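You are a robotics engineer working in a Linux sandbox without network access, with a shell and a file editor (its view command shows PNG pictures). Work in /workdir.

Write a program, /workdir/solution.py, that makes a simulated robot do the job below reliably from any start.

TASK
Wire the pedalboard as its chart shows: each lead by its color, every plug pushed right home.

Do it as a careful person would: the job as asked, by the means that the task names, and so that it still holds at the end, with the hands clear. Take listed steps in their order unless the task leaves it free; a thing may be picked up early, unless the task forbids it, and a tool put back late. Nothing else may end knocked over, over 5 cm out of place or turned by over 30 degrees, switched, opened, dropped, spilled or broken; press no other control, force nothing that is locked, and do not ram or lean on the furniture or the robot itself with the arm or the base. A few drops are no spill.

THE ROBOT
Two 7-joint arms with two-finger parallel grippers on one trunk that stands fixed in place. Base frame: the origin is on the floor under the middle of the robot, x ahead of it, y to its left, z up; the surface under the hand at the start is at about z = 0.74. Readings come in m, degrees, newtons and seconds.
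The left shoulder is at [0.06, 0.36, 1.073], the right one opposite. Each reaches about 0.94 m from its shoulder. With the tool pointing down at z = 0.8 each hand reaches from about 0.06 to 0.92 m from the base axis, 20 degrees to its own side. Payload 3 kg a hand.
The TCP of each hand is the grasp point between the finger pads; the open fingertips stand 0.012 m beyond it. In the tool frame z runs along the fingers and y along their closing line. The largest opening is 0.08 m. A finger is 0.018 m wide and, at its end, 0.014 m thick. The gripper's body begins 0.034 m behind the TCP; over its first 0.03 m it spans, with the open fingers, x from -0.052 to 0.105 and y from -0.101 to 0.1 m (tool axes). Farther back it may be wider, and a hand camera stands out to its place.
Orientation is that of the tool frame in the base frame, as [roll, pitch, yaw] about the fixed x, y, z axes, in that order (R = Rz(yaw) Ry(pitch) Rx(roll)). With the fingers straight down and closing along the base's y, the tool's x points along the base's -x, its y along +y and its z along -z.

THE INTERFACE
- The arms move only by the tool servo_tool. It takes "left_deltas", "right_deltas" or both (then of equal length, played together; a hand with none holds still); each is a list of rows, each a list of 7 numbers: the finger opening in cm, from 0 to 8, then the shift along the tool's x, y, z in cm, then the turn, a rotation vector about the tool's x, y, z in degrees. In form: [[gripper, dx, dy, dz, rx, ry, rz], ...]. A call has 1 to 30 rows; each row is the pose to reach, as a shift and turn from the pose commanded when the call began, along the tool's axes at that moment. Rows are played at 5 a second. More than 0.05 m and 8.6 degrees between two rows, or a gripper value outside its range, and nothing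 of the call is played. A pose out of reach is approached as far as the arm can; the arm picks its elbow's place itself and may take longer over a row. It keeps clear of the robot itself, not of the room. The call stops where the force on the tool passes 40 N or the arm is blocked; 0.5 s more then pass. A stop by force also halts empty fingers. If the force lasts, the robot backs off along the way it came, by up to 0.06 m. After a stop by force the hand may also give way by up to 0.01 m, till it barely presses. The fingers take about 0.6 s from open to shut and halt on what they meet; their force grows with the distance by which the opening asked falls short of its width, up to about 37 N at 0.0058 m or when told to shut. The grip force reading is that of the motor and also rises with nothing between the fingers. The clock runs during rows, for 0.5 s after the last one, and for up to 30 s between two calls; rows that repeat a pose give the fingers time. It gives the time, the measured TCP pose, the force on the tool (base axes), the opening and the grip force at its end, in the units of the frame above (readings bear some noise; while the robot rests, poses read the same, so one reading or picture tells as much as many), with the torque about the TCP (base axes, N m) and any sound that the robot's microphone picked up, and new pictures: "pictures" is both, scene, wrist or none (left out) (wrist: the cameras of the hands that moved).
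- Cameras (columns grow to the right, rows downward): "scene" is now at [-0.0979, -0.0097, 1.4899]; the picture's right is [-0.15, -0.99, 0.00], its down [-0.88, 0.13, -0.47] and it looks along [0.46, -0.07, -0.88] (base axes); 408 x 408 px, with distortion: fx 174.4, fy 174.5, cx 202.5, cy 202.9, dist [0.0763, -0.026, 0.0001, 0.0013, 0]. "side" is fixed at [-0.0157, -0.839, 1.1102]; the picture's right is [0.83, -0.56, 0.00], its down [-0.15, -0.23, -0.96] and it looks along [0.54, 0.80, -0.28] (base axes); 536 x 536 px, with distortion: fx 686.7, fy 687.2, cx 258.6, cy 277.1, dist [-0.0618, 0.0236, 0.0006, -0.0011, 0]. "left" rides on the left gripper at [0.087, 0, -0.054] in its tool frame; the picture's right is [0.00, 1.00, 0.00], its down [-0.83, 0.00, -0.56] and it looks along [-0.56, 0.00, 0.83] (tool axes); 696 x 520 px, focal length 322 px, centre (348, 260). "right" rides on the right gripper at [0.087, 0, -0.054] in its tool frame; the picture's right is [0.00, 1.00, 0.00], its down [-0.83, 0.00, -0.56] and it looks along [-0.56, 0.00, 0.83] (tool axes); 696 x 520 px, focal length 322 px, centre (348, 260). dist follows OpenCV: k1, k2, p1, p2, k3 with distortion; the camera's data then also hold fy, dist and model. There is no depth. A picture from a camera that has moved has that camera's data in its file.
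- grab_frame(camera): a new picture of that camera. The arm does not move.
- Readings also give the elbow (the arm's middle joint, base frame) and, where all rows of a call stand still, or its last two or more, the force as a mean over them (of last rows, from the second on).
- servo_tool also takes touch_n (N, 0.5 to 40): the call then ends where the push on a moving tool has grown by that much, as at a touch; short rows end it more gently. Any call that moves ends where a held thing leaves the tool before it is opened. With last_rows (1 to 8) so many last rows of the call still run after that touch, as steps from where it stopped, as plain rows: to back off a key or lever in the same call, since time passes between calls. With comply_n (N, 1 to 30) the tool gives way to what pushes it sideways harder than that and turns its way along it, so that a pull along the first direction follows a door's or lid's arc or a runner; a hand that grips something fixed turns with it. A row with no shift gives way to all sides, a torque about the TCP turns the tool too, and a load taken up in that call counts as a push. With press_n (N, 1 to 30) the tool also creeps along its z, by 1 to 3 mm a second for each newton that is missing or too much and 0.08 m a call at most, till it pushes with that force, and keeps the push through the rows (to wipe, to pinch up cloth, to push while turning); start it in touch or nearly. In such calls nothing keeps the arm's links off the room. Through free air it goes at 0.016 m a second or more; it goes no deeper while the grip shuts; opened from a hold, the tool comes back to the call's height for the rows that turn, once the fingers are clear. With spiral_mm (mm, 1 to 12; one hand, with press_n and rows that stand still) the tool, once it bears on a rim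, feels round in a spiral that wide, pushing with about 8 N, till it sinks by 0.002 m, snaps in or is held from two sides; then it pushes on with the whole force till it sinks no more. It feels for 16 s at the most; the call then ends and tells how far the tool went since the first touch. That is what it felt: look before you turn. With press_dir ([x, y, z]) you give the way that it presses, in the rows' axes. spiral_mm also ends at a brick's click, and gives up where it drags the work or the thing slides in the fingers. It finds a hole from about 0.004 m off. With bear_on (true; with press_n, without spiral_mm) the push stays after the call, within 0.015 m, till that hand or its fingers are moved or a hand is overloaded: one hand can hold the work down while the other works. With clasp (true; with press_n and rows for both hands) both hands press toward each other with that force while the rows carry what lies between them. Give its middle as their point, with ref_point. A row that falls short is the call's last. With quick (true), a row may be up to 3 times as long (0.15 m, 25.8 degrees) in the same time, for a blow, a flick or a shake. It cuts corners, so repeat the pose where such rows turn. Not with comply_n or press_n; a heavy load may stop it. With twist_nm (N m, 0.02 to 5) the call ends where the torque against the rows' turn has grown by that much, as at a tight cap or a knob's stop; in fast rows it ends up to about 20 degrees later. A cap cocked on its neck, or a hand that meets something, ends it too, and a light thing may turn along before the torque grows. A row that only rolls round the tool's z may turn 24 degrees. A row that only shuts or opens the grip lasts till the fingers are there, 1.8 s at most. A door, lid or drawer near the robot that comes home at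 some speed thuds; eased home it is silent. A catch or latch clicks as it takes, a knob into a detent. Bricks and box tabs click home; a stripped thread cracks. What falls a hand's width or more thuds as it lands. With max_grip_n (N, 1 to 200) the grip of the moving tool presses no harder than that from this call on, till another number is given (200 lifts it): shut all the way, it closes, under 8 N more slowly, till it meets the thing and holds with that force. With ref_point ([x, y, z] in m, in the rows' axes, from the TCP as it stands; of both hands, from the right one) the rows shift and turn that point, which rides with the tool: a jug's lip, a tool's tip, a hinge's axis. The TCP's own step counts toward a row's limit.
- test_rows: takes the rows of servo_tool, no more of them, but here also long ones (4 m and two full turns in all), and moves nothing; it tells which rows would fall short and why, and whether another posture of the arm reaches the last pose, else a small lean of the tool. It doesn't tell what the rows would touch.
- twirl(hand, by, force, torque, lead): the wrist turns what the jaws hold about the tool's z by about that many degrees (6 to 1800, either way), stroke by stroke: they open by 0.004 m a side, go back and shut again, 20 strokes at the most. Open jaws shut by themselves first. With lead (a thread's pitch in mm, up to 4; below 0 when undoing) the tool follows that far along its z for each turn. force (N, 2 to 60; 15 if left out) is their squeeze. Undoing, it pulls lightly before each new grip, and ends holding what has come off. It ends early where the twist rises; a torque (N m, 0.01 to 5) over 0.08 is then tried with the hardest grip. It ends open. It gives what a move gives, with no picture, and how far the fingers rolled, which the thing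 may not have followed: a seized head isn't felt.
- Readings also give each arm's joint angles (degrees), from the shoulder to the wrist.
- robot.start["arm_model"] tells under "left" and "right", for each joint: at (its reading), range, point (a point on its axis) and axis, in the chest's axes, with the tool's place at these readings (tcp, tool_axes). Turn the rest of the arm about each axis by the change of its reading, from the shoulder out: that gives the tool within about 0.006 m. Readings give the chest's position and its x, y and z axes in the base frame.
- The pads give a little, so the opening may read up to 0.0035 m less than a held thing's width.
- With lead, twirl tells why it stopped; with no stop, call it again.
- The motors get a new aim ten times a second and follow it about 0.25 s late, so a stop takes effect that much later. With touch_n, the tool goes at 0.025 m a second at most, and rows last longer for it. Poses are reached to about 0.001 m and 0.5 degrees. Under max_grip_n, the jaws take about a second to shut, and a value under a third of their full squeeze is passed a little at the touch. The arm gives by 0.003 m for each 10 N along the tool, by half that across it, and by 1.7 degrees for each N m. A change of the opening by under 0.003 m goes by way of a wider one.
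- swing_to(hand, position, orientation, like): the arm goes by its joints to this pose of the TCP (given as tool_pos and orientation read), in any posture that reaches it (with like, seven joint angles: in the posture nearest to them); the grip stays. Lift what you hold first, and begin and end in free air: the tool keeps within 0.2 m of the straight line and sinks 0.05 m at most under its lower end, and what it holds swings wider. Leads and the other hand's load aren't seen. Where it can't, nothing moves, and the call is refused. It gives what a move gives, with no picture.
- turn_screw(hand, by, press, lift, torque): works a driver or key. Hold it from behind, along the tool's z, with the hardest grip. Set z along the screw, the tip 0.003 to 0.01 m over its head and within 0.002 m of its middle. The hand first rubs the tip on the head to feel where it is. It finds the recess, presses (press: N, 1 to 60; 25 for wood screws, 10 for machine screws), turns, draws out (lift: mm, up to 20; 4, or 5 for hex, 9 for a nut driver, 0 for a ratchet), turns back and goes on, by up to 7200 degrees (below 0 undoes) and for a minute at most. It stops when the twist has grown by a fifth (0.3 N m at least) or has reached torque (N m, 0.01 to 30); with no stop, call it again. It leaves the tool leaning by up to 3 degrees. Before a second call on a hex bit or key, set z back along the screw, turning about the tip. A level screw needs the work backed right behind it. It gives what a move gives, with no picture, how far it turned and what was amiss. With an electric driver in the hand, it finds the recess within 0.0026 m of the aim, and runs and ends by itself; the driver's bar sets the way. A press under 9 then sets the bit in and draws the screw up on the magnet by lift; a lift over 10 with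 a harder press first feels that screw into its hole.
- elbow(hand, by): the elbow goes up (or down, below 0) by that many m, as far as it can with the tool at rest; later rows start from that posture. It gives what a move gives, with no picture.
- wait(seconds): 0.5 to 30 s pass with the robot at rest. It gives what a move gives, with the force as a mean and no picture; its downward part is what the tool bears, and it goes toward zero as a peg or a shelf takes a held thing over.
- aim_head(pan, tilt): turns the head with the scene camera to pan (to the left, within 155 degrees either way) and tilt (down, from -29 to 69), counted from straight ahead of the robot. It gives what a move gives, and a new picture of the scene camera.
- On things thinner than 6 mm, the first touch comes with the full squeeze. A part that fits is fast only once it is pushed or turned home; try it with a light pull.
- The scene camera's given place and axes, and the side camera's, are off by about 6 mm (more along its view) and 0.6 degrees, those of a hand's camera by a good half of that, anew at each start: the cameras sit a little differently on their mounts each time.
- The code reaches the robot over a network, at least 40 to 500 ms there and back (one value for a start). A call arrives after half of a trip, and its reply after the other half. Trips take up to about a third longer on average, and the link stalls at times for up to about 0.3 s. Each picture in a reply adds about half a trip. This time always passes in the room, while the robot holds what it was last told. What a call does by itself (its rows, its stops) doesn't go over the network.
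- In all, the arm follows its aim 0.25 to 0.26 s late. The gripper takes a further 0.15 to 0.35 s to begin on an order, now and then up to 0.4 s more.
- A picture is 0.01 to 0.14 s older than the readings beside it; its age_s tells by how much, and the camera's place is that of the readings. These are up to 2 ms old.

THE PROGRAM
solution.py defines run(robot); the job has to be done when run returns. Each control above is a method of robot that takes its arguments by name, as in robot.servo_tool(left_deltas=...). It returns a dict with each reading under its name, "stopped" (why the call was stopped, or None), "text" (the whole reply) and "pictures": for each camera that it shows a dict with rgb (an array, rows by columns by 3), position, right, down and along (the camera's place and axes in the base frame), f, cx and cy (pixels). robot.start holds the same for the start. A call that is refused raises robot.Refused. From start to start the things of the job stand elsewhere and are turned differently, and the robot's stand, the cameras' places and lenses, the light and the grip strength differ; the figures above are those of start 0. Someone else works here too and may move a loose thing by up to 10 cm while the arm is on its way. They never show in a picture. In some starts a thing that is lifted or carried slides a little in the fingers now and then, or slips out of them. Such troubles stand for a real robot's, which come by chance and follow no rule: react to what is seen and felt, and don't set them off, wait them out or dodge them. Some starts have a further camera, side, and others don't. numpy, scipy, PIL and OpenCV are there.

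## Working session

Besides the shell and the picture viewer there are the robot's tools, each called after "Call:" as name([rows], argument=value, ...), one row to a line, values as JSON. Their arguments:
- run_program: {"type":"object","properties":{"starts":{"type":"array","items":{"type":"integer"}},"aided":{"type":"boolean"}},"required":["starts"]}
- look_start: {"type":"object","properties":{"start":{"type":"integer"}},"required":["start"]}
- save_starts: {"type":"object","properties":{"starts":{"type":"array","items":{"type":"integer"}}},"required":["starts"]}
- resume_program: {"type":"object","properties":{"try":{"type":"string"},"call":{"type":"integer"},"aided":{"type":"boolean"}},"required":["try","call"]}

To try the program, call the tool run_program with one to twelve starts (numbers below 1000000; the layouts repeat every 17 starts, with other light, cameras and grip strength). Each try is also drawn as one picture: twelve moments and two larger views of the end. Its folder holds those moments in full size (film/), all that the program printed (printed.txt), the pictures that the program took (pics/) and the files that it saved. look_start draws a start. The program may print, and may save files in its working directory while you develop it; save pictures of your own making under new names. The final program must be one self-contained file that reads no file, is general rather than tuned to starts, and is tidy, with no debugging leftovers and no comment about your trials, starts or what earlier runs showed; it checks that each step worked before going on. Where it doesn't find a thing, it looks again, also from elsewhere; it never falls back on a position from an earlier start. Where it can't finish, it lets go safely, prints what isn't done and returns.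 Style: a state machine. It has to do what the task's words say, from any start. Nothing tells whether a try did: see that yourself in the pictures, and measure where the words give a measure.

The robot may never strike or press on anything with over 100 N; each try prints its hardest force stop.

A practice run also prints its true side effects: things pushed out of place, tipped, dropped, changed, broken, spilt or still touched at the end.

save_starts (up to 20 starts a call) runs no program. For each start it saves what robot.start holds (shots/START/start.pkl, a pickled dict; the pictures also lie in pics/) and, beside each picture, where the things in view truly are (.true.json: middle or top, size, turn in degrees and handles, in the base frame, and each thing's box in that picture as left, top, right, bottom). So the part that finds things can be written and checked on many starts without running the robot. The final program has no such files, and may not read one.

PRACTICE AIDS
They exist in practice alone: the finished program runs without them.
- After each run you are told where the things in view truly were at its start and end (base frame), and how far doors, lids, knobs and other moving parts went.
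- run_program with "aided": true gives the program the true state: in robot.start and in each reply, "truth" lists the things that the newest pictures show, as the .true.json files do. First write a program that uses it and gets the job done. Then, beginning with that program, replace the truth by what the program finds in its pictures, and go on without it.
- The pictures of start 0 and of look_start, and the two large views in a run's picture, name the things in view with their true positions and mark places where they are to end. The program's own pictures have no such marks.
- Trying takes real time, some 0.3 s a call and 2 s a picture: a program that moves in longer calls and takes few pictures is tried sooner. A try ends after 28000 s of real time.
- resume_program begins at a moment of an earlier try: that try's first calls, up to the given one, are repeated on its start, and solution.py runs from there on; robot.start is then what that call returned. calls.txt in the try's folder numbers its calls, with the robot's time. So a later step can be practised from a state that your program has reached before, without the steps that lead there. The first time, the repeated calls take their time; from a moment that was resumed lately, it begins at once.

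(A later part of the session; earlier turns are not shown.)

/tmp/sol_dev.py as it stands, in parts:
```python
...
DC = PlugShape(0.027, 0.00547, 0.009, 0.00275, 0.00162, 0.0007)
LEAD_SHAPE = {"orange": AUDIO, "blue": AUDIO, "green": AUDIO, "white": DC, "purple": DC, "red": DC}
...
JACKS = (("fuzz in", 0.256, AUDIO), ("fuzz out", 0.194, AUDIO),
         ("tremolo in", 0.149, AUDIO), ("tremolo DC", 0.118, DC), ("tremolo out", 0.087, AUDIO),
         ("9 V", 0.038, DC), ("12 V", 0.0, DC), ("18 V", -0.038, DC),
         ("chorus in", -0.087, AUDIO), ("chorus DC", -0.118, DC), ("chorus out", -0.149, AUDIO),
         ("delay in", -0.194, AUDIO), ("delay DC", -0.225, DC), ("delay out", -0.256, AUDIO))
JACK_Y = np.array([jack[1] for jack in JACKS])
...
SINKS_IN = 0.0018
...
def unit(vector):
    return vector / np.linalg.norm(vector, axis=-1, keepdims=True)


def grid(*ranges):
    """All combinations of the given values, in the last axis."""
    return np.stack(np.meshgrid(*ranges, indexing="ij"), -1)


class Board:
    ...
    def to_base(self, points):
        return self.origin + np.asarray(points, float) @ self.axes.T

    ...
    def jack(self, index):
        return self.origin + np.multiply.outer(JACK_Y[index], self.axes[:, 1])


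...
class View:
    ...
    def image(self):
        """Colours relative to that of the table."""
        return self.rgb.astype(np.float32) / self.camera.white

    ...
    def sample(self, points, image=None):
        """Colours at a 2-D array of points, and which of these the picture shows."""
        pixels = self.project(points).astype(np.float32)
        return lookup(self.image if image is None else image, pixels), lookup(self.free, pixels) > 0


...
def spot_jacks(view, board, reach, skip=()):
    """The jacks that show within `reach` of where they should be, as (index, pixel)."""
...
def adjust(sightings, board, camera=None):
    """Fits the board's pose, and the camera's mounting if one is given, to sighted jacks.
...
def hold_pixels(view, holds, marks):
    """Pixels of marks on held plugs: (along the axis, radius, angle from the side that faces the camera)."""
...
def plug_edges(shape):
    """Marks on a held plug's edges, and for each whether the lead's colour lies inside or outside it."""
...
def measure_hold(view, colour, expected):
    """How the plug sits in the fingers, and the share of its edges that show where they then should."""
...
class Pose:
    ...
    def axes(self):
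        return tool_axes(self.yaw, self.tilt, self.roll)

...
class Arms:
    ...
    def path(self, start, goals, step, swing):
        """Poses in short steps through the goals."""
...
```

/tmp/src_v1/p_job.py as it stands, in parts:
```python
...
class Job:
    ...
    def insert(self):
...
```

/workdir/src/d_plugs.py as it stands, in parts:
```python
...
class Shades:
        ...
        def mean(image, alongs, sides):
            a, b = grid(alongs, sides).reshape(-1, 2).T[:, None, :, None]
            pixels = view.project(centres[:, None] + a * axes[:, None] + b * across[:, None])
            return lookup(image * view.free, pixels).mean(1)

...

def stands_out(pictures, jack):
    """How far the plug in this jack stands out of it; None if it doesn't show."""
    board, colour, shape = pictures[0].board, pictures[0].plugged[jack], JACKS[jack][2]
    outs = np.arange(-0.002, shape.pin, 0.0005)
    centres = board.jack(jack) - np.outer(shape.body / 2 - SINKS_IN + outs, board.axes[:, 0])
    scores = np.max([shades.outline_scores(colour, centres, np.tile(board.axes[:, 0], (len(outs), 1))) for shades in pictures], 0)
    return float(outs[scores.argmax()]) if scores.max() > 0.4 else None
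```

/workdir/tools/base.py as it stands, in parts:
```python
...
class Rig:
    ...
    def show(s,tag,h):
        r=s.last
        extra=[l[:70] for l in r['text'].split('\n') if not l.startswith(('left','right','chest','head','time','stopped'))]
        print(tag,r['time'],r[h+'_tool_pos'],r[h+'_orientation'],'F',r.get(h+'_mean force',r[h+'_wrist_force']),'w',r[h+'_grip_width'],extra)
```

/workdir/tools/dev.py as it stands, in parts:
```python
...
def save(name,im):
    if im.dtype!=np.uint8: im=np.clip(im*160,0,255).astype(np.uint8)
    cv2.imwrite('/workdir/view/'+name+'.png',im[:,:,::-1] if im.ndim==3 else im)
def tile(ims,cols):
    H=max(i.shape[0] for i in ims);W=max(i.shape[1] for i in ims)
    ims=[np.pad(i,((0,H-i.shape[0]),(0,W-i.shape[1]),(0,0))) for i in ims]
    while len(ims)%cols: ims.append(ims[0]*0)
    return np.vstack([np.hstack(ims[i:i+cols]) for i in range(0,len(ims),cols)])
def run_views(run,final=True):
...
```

View /workdir/view/a.png

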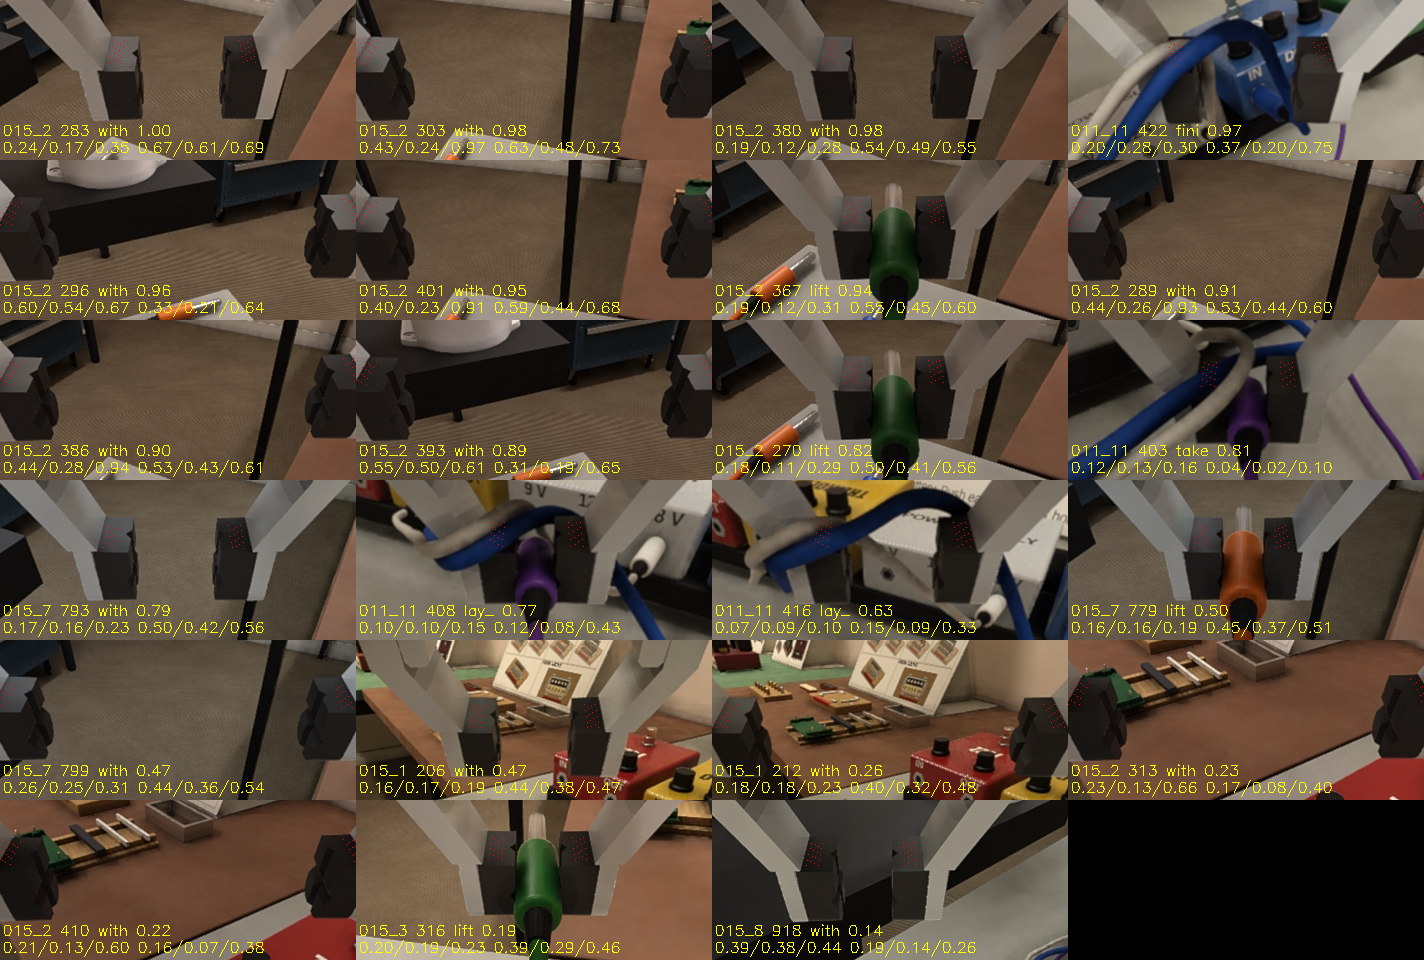

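```bash
cd /workdir && cat src/b_board.py && cat > /tmp/st.py <<'E'
import sys,re; sys.path.insert(0,'/workdir/tools')
from dev import *
ims=[]
for run,t in (('015_start7',1469),('015_start11',1100),('015_start0',1208),('015_start10',1184)):
    cams,V=run_views(run); S=[v for v in V if v.tag=='survey']; t=min(S,key=lambda v:abs(v.time-t)).time
    views=[v for v in S if v.time==t]; b=Board(*views[0].extra['board'])
    for v in views:
        pts=b.to_base(grid(np.arange(0.008,-0.06,-0.0004),np.arange(0.28,-0.28,-0.0004),[0.0])[:,:,0])
        im,_=v.sample(pts); im=np.clip(255*(im/1.45)**.85,0,255).astype(np.uint8).copy()
        for j in views[0].extra['plugged']:
            sh=JACKS[j][2]; u=int((0.28-JACK_Y[j])/0.0004)
            for x in (sh.body-SINKS_IN, sh.body+sh.cone-SINKS_IN):
                r=int((0.008+x)/0.0004); cv2.line(im,(u-26,r),(u-20,r),(0,255,255),1); cv2.line(im,(u+20,r),(u+26,r),(0,255,255),1)
        ims.append(im[:, :900] if v.hand=='left' else im[:,500:])
save('a',tile(ims,2))
E
python3 /tmp/st.py
```

```text
# ---------------------------------------------------------------- finding the board

def locate_pedals(views):
    """The board's rough pose from the row of coloured pedal tops, or None."""
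    step = 0.005
    xs, ys = np.arange(0.25, 1.05, step), np.arange(-0.7, 0.7, step)
    points = grid(xs, ys, [TABLE_Z + JACK_HEIGHT + PEDAL_TOP])[:, :, 0]
    samples = [view.sample(points) for view in views]
    seen = np.maximum(sum(shown.astype(np.float32) for _, shown in samples), 1)
    maps = {}
    for colour, _ in PEDALS:
        share = sum(colour_share(image, colour) * shown for image, shown in samples) / seen
        maps[colour] = 2.0 * cv2.blur(share, (27, 19)) - 1.5 * cv2.blur(share, (39, 31))
    best = (0.0, None)
    for yaw in np.arange(-40.0, 40.1, 1.0):
        score = 0.0
        for colour, y in PEDALS:
            shift = turn("z", yaw) @ [0.05, y, 0.0] / step
            score = score + ndimage.shift(maps[colour], -shift[:2], order=1)
        i, j = np.unravel_index(score.argmax(), score.shape)
        if score[i, j] > best[0]:
            best = (score[i, j], Board(xs[i], ys[j], TABLE_Z + JACK_HEIGHT, yaw))
    return best[1] if best[0] > 1.6 else None


def jack_pattern(shape, step):
    """A jack as it looks from the front: a dark hole in a light nut, or in a dark one."""
    half = int(round((0.006 if shape is AUDIO else 0.0072) / step))
    a, b = np.mgrid[-half:half + 1, -half:half + 1] * step
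    radius = np.hypot(a, b)
    if shape is AUDIO:
        pattern = ramp(radius, 0.0031, 0.0041)
    else:
        pattern = 0.45 * ramp(radius, 0.0025, 0.0033) + 0.55 * ramp(radius, 0.0043, 0.0053)
    return pattern.astype(np.float32)


def jack_response(view, board, shape, ys, zs):
    """How much each spot of the pedals' face looks like a jack of this shape."""
    step = abs(ys[1] - ys[0])
    pattern = jack_pattern(shape, step)
    half = len(pattern) // 2
    pad = lambda v: np.linspace(v[0] - half * step, v[-1] + half * step, len(v) + 2 * half)
    image, shown = view.sample(board.to_base(grid([0.0], pad(ys), pad(zs))[0]))
    light = image.mean(-1) if shape is AUDIO else image.max(-1)
    response = cv2.matchTemplate(light, pattern, cv2.TM_CCOEFF_NORMED)
    whole = cv2.erode(shown.astype(np.uint8), np.ones(pattern.shape, np.uint8))
    return response * whole[half:-half, half:-half]


def match_row(view, board):
    """Shifts and turns a rough board pose until its row of jacks lies on those in the picture."""
    step = 0.0008
    ys, zs = np.arange(-0.32, 0.32, step), np.arange(-0.08, 0.06, step)
    maps = {}
    for shape in (AUDIO, DC):
        response = ramp(jack_response(view, board, shape, ys, zs), 0.5, 0.85)
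        maps[shape] = cv2.GaussianBlur(cv2.dilate(response, np.ones((3, 3))), (0, 0), 1.2)
    moves = grid(np.arange(-0.05, 0.0501, 0.002), np.arange(-0.026, 0.0261, 0.0013), np.arange(-6, 6.1, 0.25))
    moves = moves.reshape(len(moves), -1, 3)
    eye = board.to_board(view.eye)
    score = 0.0
    for _, y, shape in JACKS:
        yaw = np.radians(moves[..., 2])
        x, y = moves[..., 0] - y * np.sin(yaw), moves[..., 1] + y * np.cos(yaw)
        along = eye[0] / (eye[0] - x)
        rows = (eye[1] + along * (y - eye[1]) - ys[0]) / step
        columns = (eye[2] * (1 - along) - zs[0]) / step
        score = score + lookup(maps[shape], np.stack([columns, rows], -1))
    x, y, yaw = moves[np.unravel_index(score.argmax(), score.shape)]
    return Board(*board.to_base([x, y, 0.0]), board.yaw + yaw), float(score.max())


def spot_jacks(view, board, reach, skip=()):
    """The jacks that show within `reach` of where they should be, as (index, pixel)."""
    step = 0.00025
    offsets = np.arange(-reach, reach + step / 2, step)
    found = []
    for index, (_, y, shape) in enumerate(JACKS):
        sight = board.jack(index) - view.eye
        if index in skip or np.linalg.norm(sight) > 0.36 or unit(sight) @ board.axes[:, 0] < 0.4:
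            continue
        response = jack_response(view, board, shape, y + offsets, offsets)
        i, j = np.unravel_index(response.argmax(), response.shape)
        if response[i, j] < 0.75 or not (0 < i < len(offsets) - 1 and 0 < j < len(offsets) - 1):
            continue
        across, down = response[i - 1:i + 2, j], response[i, j - 1:j + 2]
        if min(across.min(), down.min()) > 0:
            spot = [0.0, y + offsets[i] + step * vertex(across), offsets[j] + step * vertex(down)]
            found.append((index, view.project(board.to_base(spot))))
    return found


def vertex(three):
    """Where a parabola through three values peaks, from the middle one."""
    bend = three[0] - 2 * three[1] + three[2]
    return float(np.clip(0.5 * (three[0] - three[2]) / bend, -1, 1)) if bend < 0 else 0.0


def adjust(sightings, board, camera=None):
    """Fits the board's pose, and the camera's mounting if one is given, to sighted jacks.

    Returns the board and the median miss in pixels.
    """
    sightings = [(view, [i for i, _ in found], np.array([p for _, p in found])) for view, found in sightings if found]
    start = np.r_[board.origin, np.radians(board.yaw)]
    spread = np.array([0.02, 0.02, 0.004, 0.05] if camera else [0.004, 0.004, 0.0003, 0.006])
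    if camera:
        start, spread = np.r_[start, np.zeros(6)], np.r_[spread, [0.004] * 3, [0.008] * 3]

    def misses(x):
        values = start + x * spread
        if camera:
            camera.correct(values[4:])
        trial = Board(*values[:3], np.degrees(values[3]))
        return trial, np.vstack([view.project(trial.jack(index)) - pixels for view, index, pixels in sightings])

    fit = least_squares(lambda x: np.r_[misses(x)[1].ravel() / 0.3, x], np.zeros(len(start)), loss="soft_l1")
    board, miss = misses(fit.x)
    return board, float(np.median(np.linalg.norm(miss, axis=1)))
```

View /workdir/view/a.png

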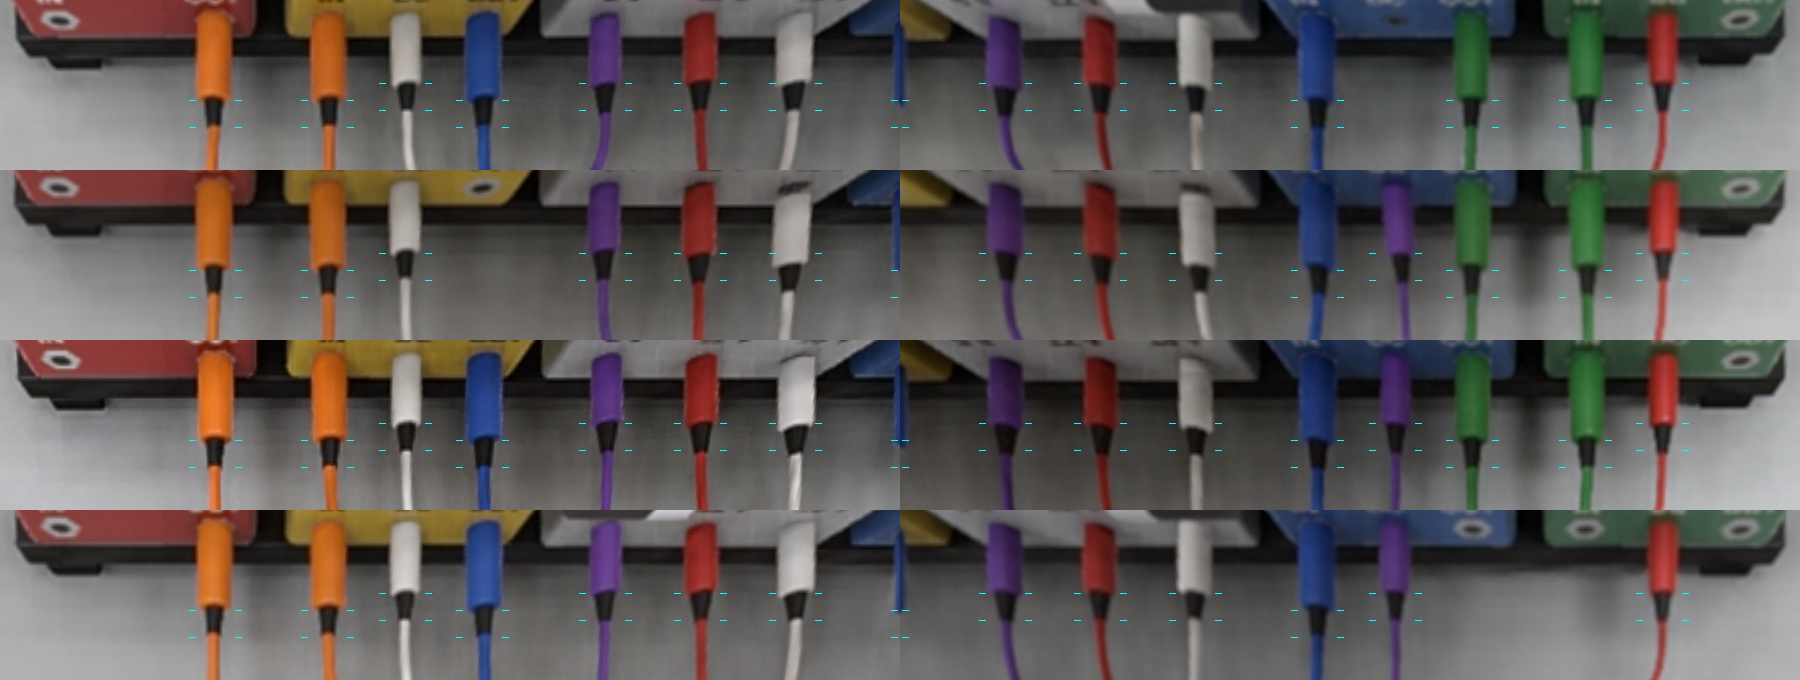

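```bash
cd /workdir && python3 - <<'E'
import re
p='src/d_plugs.py'; s=open(p).read()
i=s.index('def stands_out')
s=s[:i]+'''def stands_out(views, board, jack):
    """How far the plug in this jack stands out of it, told by the ends of its black cone; None if it doesn't show."""
    shape, normal = JACKS[jack][2], board.axes[:, 0]
    outs = np.arange(-0.003, shape.pin + 0.003, 0.00025)
    gaps = np.array([0.0006, 0.0012, 0.0018, 0.0024])[:, None, None]
    rear = board.jack(jack) - np.outer(shape.body - SINKS_IN + outs, normal)
    for view in sorted(views, key=lambda view: np.linalg.norm(view.eye - rear[0])):
        facing = unit((view.eye - rear[0]) - (view.eye - rear[0]) @ normal * normal)
        light, steps = np.sqrt(view.image.max(-1)), []
        for edge, sense in ((rear + shape.cone_radius * facing, 1), (rear - shape.cone * normal + shape.cable_radius * facing, -1)):
            (bright, shown), (dark, also) = (view.sample(edge + side * gaps * normal, light) for side in (sense, -sense))
            steps.append(((bright - dark) * shown * also).mean(0))
        best = np.sum(steps, 0).argmax()
        if min(step[best] for step in steps) > 0.06:
            return float(outs[best])
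    return None
'''
open(p,'w').write(s)
E
cat > /tmp/st.py <<'E'
import sys,re; sys.path.insert(0,'/workdir/tools')
from dev import *
R=collections.defaultdict(list); empt=[]
for run in sorted(glob.glob('runs/015_*')):
    cams,V=run_views(run[5:]); G=collections.defaultdict(list)
    for v in V:
        if v.tag=='survey': G[v.time].append(v)
    txt=open(run+'/log.txt').read()
    rows=collections.defaultdict(list)
    for t,views in G.items():
        b=Board(*views[0].extra['board']); pl=views[0].extra['plugged']
        s=[(v,spot_jacks(v,b,0.008,pl)) for v in views]
        if any(f for _,f in s):
            nb,_=adjust(s,b); b=Board(*nb.origin[:2],b.origin[2],nb.yaw)
        for j in range(14):
            o=stands_out(views,b,j)
            if j in pl: rows[j].append('--' if o is None else '%.1f'%(1000*o))
            elif o is not None: empt.append((run[9:],round(t),j,round(1000*o,1)))
    print(run)
    for j,r in rows.items(): print('  ',j,' '.join(r))
print(empt)
E
python3 /tmp/st.py | cut -c1-130
```

```text
runs/015_start0
   11 -0.5 -0.7 -0.7 -0.7 -0.7 -0.7 -0.7 -0.7 -0.7 -0.7 -0.5 -0.7 -0.7 -0.5 -0.7 -0.5 -0.5 -0.5
   10 -0.5 -0.5 -0.5 -0.7 -0.2 -0.2 -0.5 -0.2 -0.2 -0.2 -0.2 -0.5 -0.2 -0.2 -0.2 -0.2 -0.2
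   6 0.5 0.5 0.5 0.5 0.8 0.5 0.5 0.8 0.5 0.8 0.5 0.5 0.8 0.8 0.8
   12 0.3 0.3 0.5 0.5 0.5 0.5 0.8 0.8 0.5 0.5 0.5 1.8 1.5 1.3
   8 0.3 0.3 0.0 0.0 0.0 0.5 0.5 0.0 0.3 0.0 0.3 0.3 0.3
   4 -0.2 -0.2 -0.2 -0.2 -0.2 -0.2 -0.5 -0.2 -0.2 -0.2 -0.2 -0.2
   1 -0.2 -0.5 -0.7 -0.5 -0.2 -0.2 -0.2 -0.2 -0.2 -0.2 -0.2
   2 -0.2 -0.2 -0.2 -0.2 -0.5 -0.2 -0.2 -0.2
   3 0.5 0.5 0.5 0.5 0.8 0.8 0.8
   7 2.0 2.5 2.0 2.0 2.0 2.3
   9 0.8 0.8 1.3
   5 0.5
runs/015_start1
   9 1.0 0.8 1.0 1.0 0.8 1.5 1.3 1.3 1.0 1.3 1.0 0.8 1.0 1.0 1.0 1.0
   5 1.3 1.0 0.8 1.3 0.8 0.8 1.0 1.0 0.5 1.0 1.0 1.0 0.8 1.3
   11 -0.7 -0.7 -0.7 -0.7 -0.7 -0.7 -0.7 -0.7 -0.7 -0.5 -0.7 -0.5 -0.5
   10 -0.2 -0.7 -0.5 -0.7 -0.5 -0.5 -0.5 -0.5 -0.5 -0.2 -0.2
   12 1.3 1.5 1.5 1.5 1.5 1.8 1.5 1.8 1.8 2.0
   6 1.3 0.8 1.3 1.3 1.0 1.0 1.0 1.3 1.5
   7 2.0 1.3 1.3 0.8 0.8 1.0 1.3 1.3
   3 0.3 0.3 0.8 0.5 1.8
   8 -0.2 -0.2 -0.2 0.0
   4 -0.7 -0.5 -0.2
   1 -0.5 -0.2
   2 0.3
runs/015_start10
   1 -0.5 -0.7 -0.7 -0.7 -0.5 -0.2 -0.5 -0.5 -0.5 -0.2 -0.2 -0.2 -0.5 -0.5 -0.5 -0.2 -0.2 -0.5 -0.2 -0.2 -0.5 -0.2
   2 -0.5 -0.5 -0.2 -0.2 -0.5 -0.5 -0.2 -0.2 -0.2 -0.5 -0.5 -0.2 -0.2 -0.2 -0.2 -0.7 -0.5 -0.7 -0.5
   9 0.8 0.5 0.8 0.8 0.5 0.8 0.5 0.5 0.8 0.5 0.5 0.5 0.5 0.5 0.8 0.5 0.5 0.5
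   5 2.0 2.3 1.3 1.0 1.3 1.3 1.3 1.0 1.3 1.3 1.3 1.3 1.3 0.8 1.3 1.0 1.3
   4 -0.2 -0.2 -0.5 -0.2 -0.2 -0.2 -0.5 -0.2 0.0 -0.2 0.0 -0.5 -0.5 -0.2 -0.5 -0.5
   8 -0.2 -0.5 -0.5 -0.5 -0.5 -0.5 -0.5 -0.5 -0.5 -0.2 -0.5 -0.5 -0.2
   12 0.8 0.8 0.8 0.8 0.8 0.8 0.8 0.8 0.8 0.8 0.8 0.8
   6 0.5 0.5 0.5 0.3 0.3 0.5 0.5 0.5 0.5 0.5
   7 0.5 0.5 0.3 0.5 0.5 0.5 0.5 0.3
   3 0.8 1.3 1.0 1.3 1.0 0.8 1.0
runs/015_start11
   11 -0.7 -0.5 -0.5 -0.5 -0.2 -0.5 -0.5 -0.5 -0.7 -0.5 -0.5 -0.5 -0.5 -0.5 -0.5 -0.5 -0.5 -0.5 -0.5 -0.5 -0.5 -0.7 -0.7
   10 -0.2 -0.2 -0.2 -0.2 -0.2 -0.5 -0.5 -0.5 -0.5 -0.5 -0.5 -0.5 -0.5 -0.5 -0.7 -0.5 -0.5 -0.2 -0.7 -0.5 -0.7 -0.7
   12 0.8 0.8 0.8 0.8 0.8 0.5 0.8 0.8 0.5 0.5 0.5 0.8 0.8 0.8 0.8 0.8 0.8 0.8 0.8 0.8
   6 2.5 2.3 2.0 2.3 2.3 2.5 2.0 2.8 2.5 2.5 2.3 2.3 2.3 2.0 2.8 2.3 2.3 2.3 2.3
   9 2.3 2.0 2.0 2.0 2.3 1.8 2.3 2.3 2.0 2.0 2.0 2.0 2.5 2.0 2.5 2.0 1.8 2.3
   5 0.8 0.8 1.0 0.8 0.8 0.5 0.5 0.5 0.5 0.5 0.5 0.5 0.5 0.8 0.5 0.5 0.5
   2 -0.2 -0.5 -0.5 -0.5 -0.5 -0.5 -0.2 -0.5 -0.5 -0.5 -0.5 -0.2 -0.5 -0.5 -0.5 -0.5
   1 -0.2 -0.5 -0.7 -0.5 -0.5 -0.2 -0.5 -0.5 -0.5 -0.2 -0.2 -0.2 -0.2 -0.2 -0.2
   3 0.5 0.5 0.3 0.5 0.5 0.5 0.5 0.5 0.8 0.5 0.5 0.5 0.5
   7 2.8 -- 7.0 6.5 6.0 6.3 6.0 6.5 6.3 6.5 6.3 6.0
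   8 -0.7 -0.5 -0.5 -0.2 -0.7 -0.7 -0.7 -1.0
runs/015_start2
   3 2.0 2.0 2.0 2.0 2.0 2.0 2.3 2.0 2.0 2.0 2.0 2.0 2.5 2.5 2.5 2.3 2.5 2.5 2.5 2.8 2.5 2.3 2.5
   7 0.5 0.5 0.3 0.3 0.0 0.3 0.0 0.0 0.0 0.3 0.5 0.5 0.5 0.3 0.5 0.3 0.3 0.3 0.3 0.5 0.5 0.3
   8 -0.7 -0.7 -0.7 -0.5 -0.5 -0.7 -0.5 -0.5 -0.7 -0.5 -0.7 -0.5 -0.5 -0.5 -0.5 -0.7 -0.7
   4 -0.5 -0.2 -0.2 -0.2 -0.2 -0.2 -0.2 -0.2 -0.2 0.0 0.0 0.0 -0.2 -0.2 0.0
   1 -0.5 -0.5 -0.5 -0.5 -0.2 -0.2 -0.2 -0.7 -0.5 -0.5 -0.5 -0.5 -0.2
   2 -0.2 -0.5 -0.2 -0.2 -0.2 -0.5 -0.5 -0.2 -0.5 -0.5 -0.5
   12 1.3
runs/015_start3
   8 0.3 0.3 -0.2 0.0 0.0 0.0 0.3 0.0 0.3 0.3 -0.2 0.3 0.0 0.0 0.0 0.0 0.0 0.0 0.3 0.0 0.0 0.3 0.0
   4 -0.7 -0.5 -0.5 -0.7 -0.5 -0.5 -0.5 -0.5 -0.5 -0.5 -0.2 -0.5 -0.5 -0.5 -0.5 -0.5 -0.2 -0.2 -0.2 -0.2 -0.5
   11 9.5 1.3 0.8 1.0 0.8 0.8 1.0 0.8 1.0 0.8 0.8 0.8 0.8 0.8 0.8 1.3 1.0 1.0 0.8 0.8
   10 0.3 -0.2 0.0 0.0 -0.2 -0.2 -0.2 -0.5 -0.2 -0.2 -0.2 -0.2 -0.2 -0.5 -0.2 -0.5 0.0
   3 0.5 0.5 0.5 0.5 0.5 1.3 1.3 1.3 1.0 1.0 1.0 1.0 1.0 1.0 1.0 1.0
   7 1.5 1.0 1.0 1.0 1.0 1.3 1.3 1.0 1.0 1.3 1.0 1.0 1.3 1.0
   12 0.0 0.5 0.8 0.5 0.3 0.5 0.8 0.5 0.5 0.5 0.8 0.5 1.0
   6 2.3 2.0 2.0 2.0 2.3 1.3 1.0 1.0 1.0 0.8 1.3 1.0
   2 -0.2 -0.5 -0.5 -0.2 -0.5 -0.5 -0.2 -0.2 -0.2 -0.5 -0.2
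runs/015_start4
   12 0.5 0.5 0.5 1.0 1.3 0.8 1.0 1.3 0.8 0.8 0.8 1.0 0.8 0.8 0.8 0.8 1.0 1.0 0.8 1.0 1.0 1.3 1.0
   6 1.3 1.3 1.5 1.0 1.3 1.3 1.3 1.3 1.0 1.3 1.5 1.0 1.3 1.3 1.3 1.8 1.3 1.5 1.3 1.0 1.5
   11 -1.0 -0.5 -1.0 -0.5 -0.7 -0.5 -0.7 -0.5 -0.7 -0.5 -0.7 -0.7 -0.7 -0.7 -0.2 -0.2 -0.5 -0.7 -0.7 -0.7
   10 -0.7 -1.0 -1.0 -0.7 -0.7 -0.7 -0.7 -0.5 -0.5 -0.5 -0.7 -0.7 -0.5 -0.2 -0.5 -0.5 -0.7 -- -0.2
   1 -0.7 -0.7 -0.7 -1.0 -1.0 -0.7 -0.5 -0.7 -0.7 -0.7 -0.7 -0.5 -0.2 -0.5 -0.5 -0.5 -0.7 -0.5
   2 -0.5 -0.5 -0.5 -0.2 -0.5 -0.5 -0.2 -0.5 -0.2 0.0 -0.2 -0.2 0.0 -- -0.2
   5 0.8 1.3 1.3 0.8 1.0 1.0 1.0
   9 0.8 0.8 0.5 0.5 1.0 1.0 1.0 0.8 -- 1.0
   7 0.8 0.8 1.0 1.0 1.3 1.0 0.8 0.8 1.0
   3 1.0 1.0 1.3 1.0 1.3 1.3 -- 1.0
   4 -0.2 0.3 0.0 0.0 -0.2 -- 0.0
   8 0.0 0.0 -0.2 -0.2 -- -0.2
runs/015_start5
   12 0.5 0.5 0.5 0.8 0.8 0.5 0.8 0.8 0.5 0.5 0.8 0.8 0.8 0.8 0.5 0.8 0.8 0.8 0.8 0.8 0.8 0.8 0.8
   6 1.0 0.5 0.8 0.8 1.3 0.8 1.0 0.8 0.8 0.8 0.8 0.8 0.8 0.8 1.0 1.3 1.3 1.3 1.0 1.3 1.3 1.0
   9 0.5 1.0 1.0 1.0 1.3 1.0 0.8 1.0 0.8 0.8 -- 1.0 1.0 1.0 1.0 1.0 1.3 1.0 1.0 1.0 1.0
   5 1.0 1.0 1.3 1.3 1.3 1.0 1.0 1.5 1.3 1.0 1.5 1.5 1.3 1.3 1.5 1.3 1.3 1.3 1.3 1.3
   8 -0.2 -0.2 0.0 -0.2 -0.2 -0.2 -0.5 -0.7 -- -0.2 -0.7 -0.2 -0.2 0.0 -0.2 0.0 -0.2 0.0 0.0
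   4 -0.2 -0.5 -0.5 -0.5 -0.5 -0.2 -0.5 -- -0.2 -0.2 -0.2 -0.2 -0.2 -0.5 -0.5 -0.5 -0.2 -0.5
   3 0.5 0.8 0.8 1.8 1.8 -- 2.0 1.8 1.0 0.8 1.0 0.8 1.0 0.8 1.0 1.0
   7 0.8 0.8 0.3 0.5 0.5 0.8 0.8 0.5 0.8 0.8 0.8 0.8 1.0 1.0 1.0
   1 -0.7 -0.5 -0.2 -0.7 -0.7 -0.5 -0.7 -0.7 -0.5 -0.5 -0.5 -0.5 -0.5 -0.5
   2 1.0 1.0 -- 1.0 1.3 0.8 0.5 0.5 0.5 0.8 0.8 0.8 0.8
runs/015_start7
   8 -0.2 -0.2 -0.2 0.0 0.0 -0.2 0.0 0.0 0.0 -0.2 0.0 0.0 -0.2 0.0 -0.2 -0.2 0.0 -0.2 0.0 0.0 -0.2 0.0 0.0
   4 -1.0 -0.5 -0.7 -0.7 -0.5 -0.7 -0.5 -0.5 -0.2 -0.7 -0.2 -0.5 -0.5 -0.5 -0.5 -0.5 -0.5 -0.2 -0.2 -0.7 -0.5 -0.7
   11 -0.5 -0.7 -0.5 -0.5 -0.5 -0.7 -0.5 -0.5 -0.7 -0.2 -0.2 -0.2 -0.2 -0.2 -0.2 -0.2 -0.7 -0.5 -0.5 -0.5 -0.5
   10 -0.2 0.0 -0.2 -0.2 -0.2 -0.2 -0.2 -0.2 0.0 -0.2 0.0 0.0 -0.2 -0.2 -0.5 -0.2 -0.2 -0.2 -0.2
   3 1.3 1.0 1.3 2.3 2.3 1.0 1.0 0.8 1.0 1.0 0.8 1.0 1.3 0.8 1.3 1.0 1.0 0.5
   7 2.0 2.0 2.3 2.3 2.3 2.5 3.3 1.8 1.3 1.5 1.3 1.5 1.3 1.3 1.3 1.5
   2 -0.5 -0.5 -0.7 -0.2 -0.7 -0.7 -0.5 -0.7 -0.5 -0.2 -0.2 -0.5 -0.5 -0.5 -0.5
   1 -0.5 -0.7 -0.5 -0.7 -0.5 -0.5 -0.5 -0.5 -0.5 -0.5 -0.5
   12 0.5 0.5 0.8 1.0 1.0
   6 0.3 0.0 0.3 0.0
   5 1.0
runs/015_start8
   8 -0.5 -0.5 -0.2 -0.5 -0.2 -0.5 -0.7 -0.5 -0.7 -0.7 -0.7 -0.7 -0.7 -0.5 -0.7 -0.7 -0.5 -0.7 -0.5 -0.7
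   4 -0.5 -0.2 -0.2 -0.2 -0.2 -0.2 0.0 -0.2 -0.2 -0.7 -0.5 -0.2 -0.2 -0.2 -0.5 -0.5 0.0 -0.5 -0.5
   12 1.0 0.5 0.5 0.5 0.8 0.8 0.5 0.5 0.8 0.5 1.3 1.0 1.0 1.3 1.0 1.0 1.0 0.8
   6 0.5 0.5 0.5 0.3 0.5 0.5 0.8 0.3 0.3 0.8 0.5 0.5 0.3 0.8 0.8 0.3 0.3
   1 -0.5 -0.5 -0.2 0.0 -0.5 -0.5 -0.5 -0.2 -0.2 -0.2 -0.2 -0.5 -0.2 0.0 -0.2 -0.5
   2 -0.2 -0.2 0.0 -0.2 -0.5 -0.5 -0.2 -0.2 -0.2 -0.5 -0.5 -0.2 -0.2 -0.5 -0.5
   3 0.5 0.5 0.3 0.3 0.5 0.5 0.5 0.5 1.8 1.5 1.0 1.0
   7 0.0 0.0 0.0 0.3 0.3 0.3 0.0 0.3 0.0 0.3 0.0
   11 -0.5 -0.5 -1.0 -0.7 -0.5 -0.7 -0.5 -0.7
   10 -0.7 -0.5 -0.5 -0.5 -0.7
   5 2.8 2.5 2.0
   9 0.3
[('start1', 55, 0, 29.3), ('start1', 160, 0, 25.3), ('start1', 219, 0, 29.8), ('start1', 289, 0, 30.0), ('start2', 56, 2, 23.5), (
```

```bash
cd /workdir
cat > /tmp/hd.py <<'E'
import sys,re; sys.path.insert(0,'/workdir/tools')
from dev import *
ims=[]
for run in sorted(glob.glob('runs/015_*')):
    cams,V=run_views(run[5:])
    for v in V:
        if v.tag in('lift','line_up') and v.opening>0.008 and v.extra.get('hold'):
            col=v.extra['colour']; h,a=measure_hold(v,col,np.array(v.extra['hold']))
            if a<0.72 or h[2]>0.0114:
                sh=LEAD_SHAPE[col]; marks,_=plug_edges(sh); px=hold_pixels(v,h,marks)
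                x0,y0=300,270; k=3
                im=np.clip(255*(v.image[y0:y0+170,x0:x0+96]/1.2)**.7,0,255).astype(np.uint8); im=cv2.resize(im,None,fx=k,fy=k,interpolation=cv2.INTER_CUBIC)
                for p in (px-[x0,y0]+.5)*k: cv2.circle(im,(int(p[0]),int(p[1])),1,(255,255,0),-1)
                im=np.ascontiguousarray(im[::-1,::-1])
                cv2.putText(im,'%s %d %s %.2f'%(run[14:],v.time,v.tag[:4],a),(2,15),0,0.55,(255,255,0),2); cv2.putText(im,'%.1f %.1f %.0f'%(1000*h[0],1000*h[2],h[3]),(2,35),0,0.55,(255,255,0),2); ims.append(im)
print(len(ims)); save('a',tile(ims[:18],6))
E
python3 /tmp/hd.py; python3 /tmp/st.py | tail -1 | tr ')' '\n' | awk -F, '$NF<12' | head -30
```

```text
14
, ('start4', 1191, 5, 1.5
, ('start4', 1229, 5, 1.0
, ('start4', 1267, 5, 1.3
, ('start4', 1273, 5, 1.3
, ('start4', 1280, 5, 1.0
, ('start4', 1287, 5, 1.0
```

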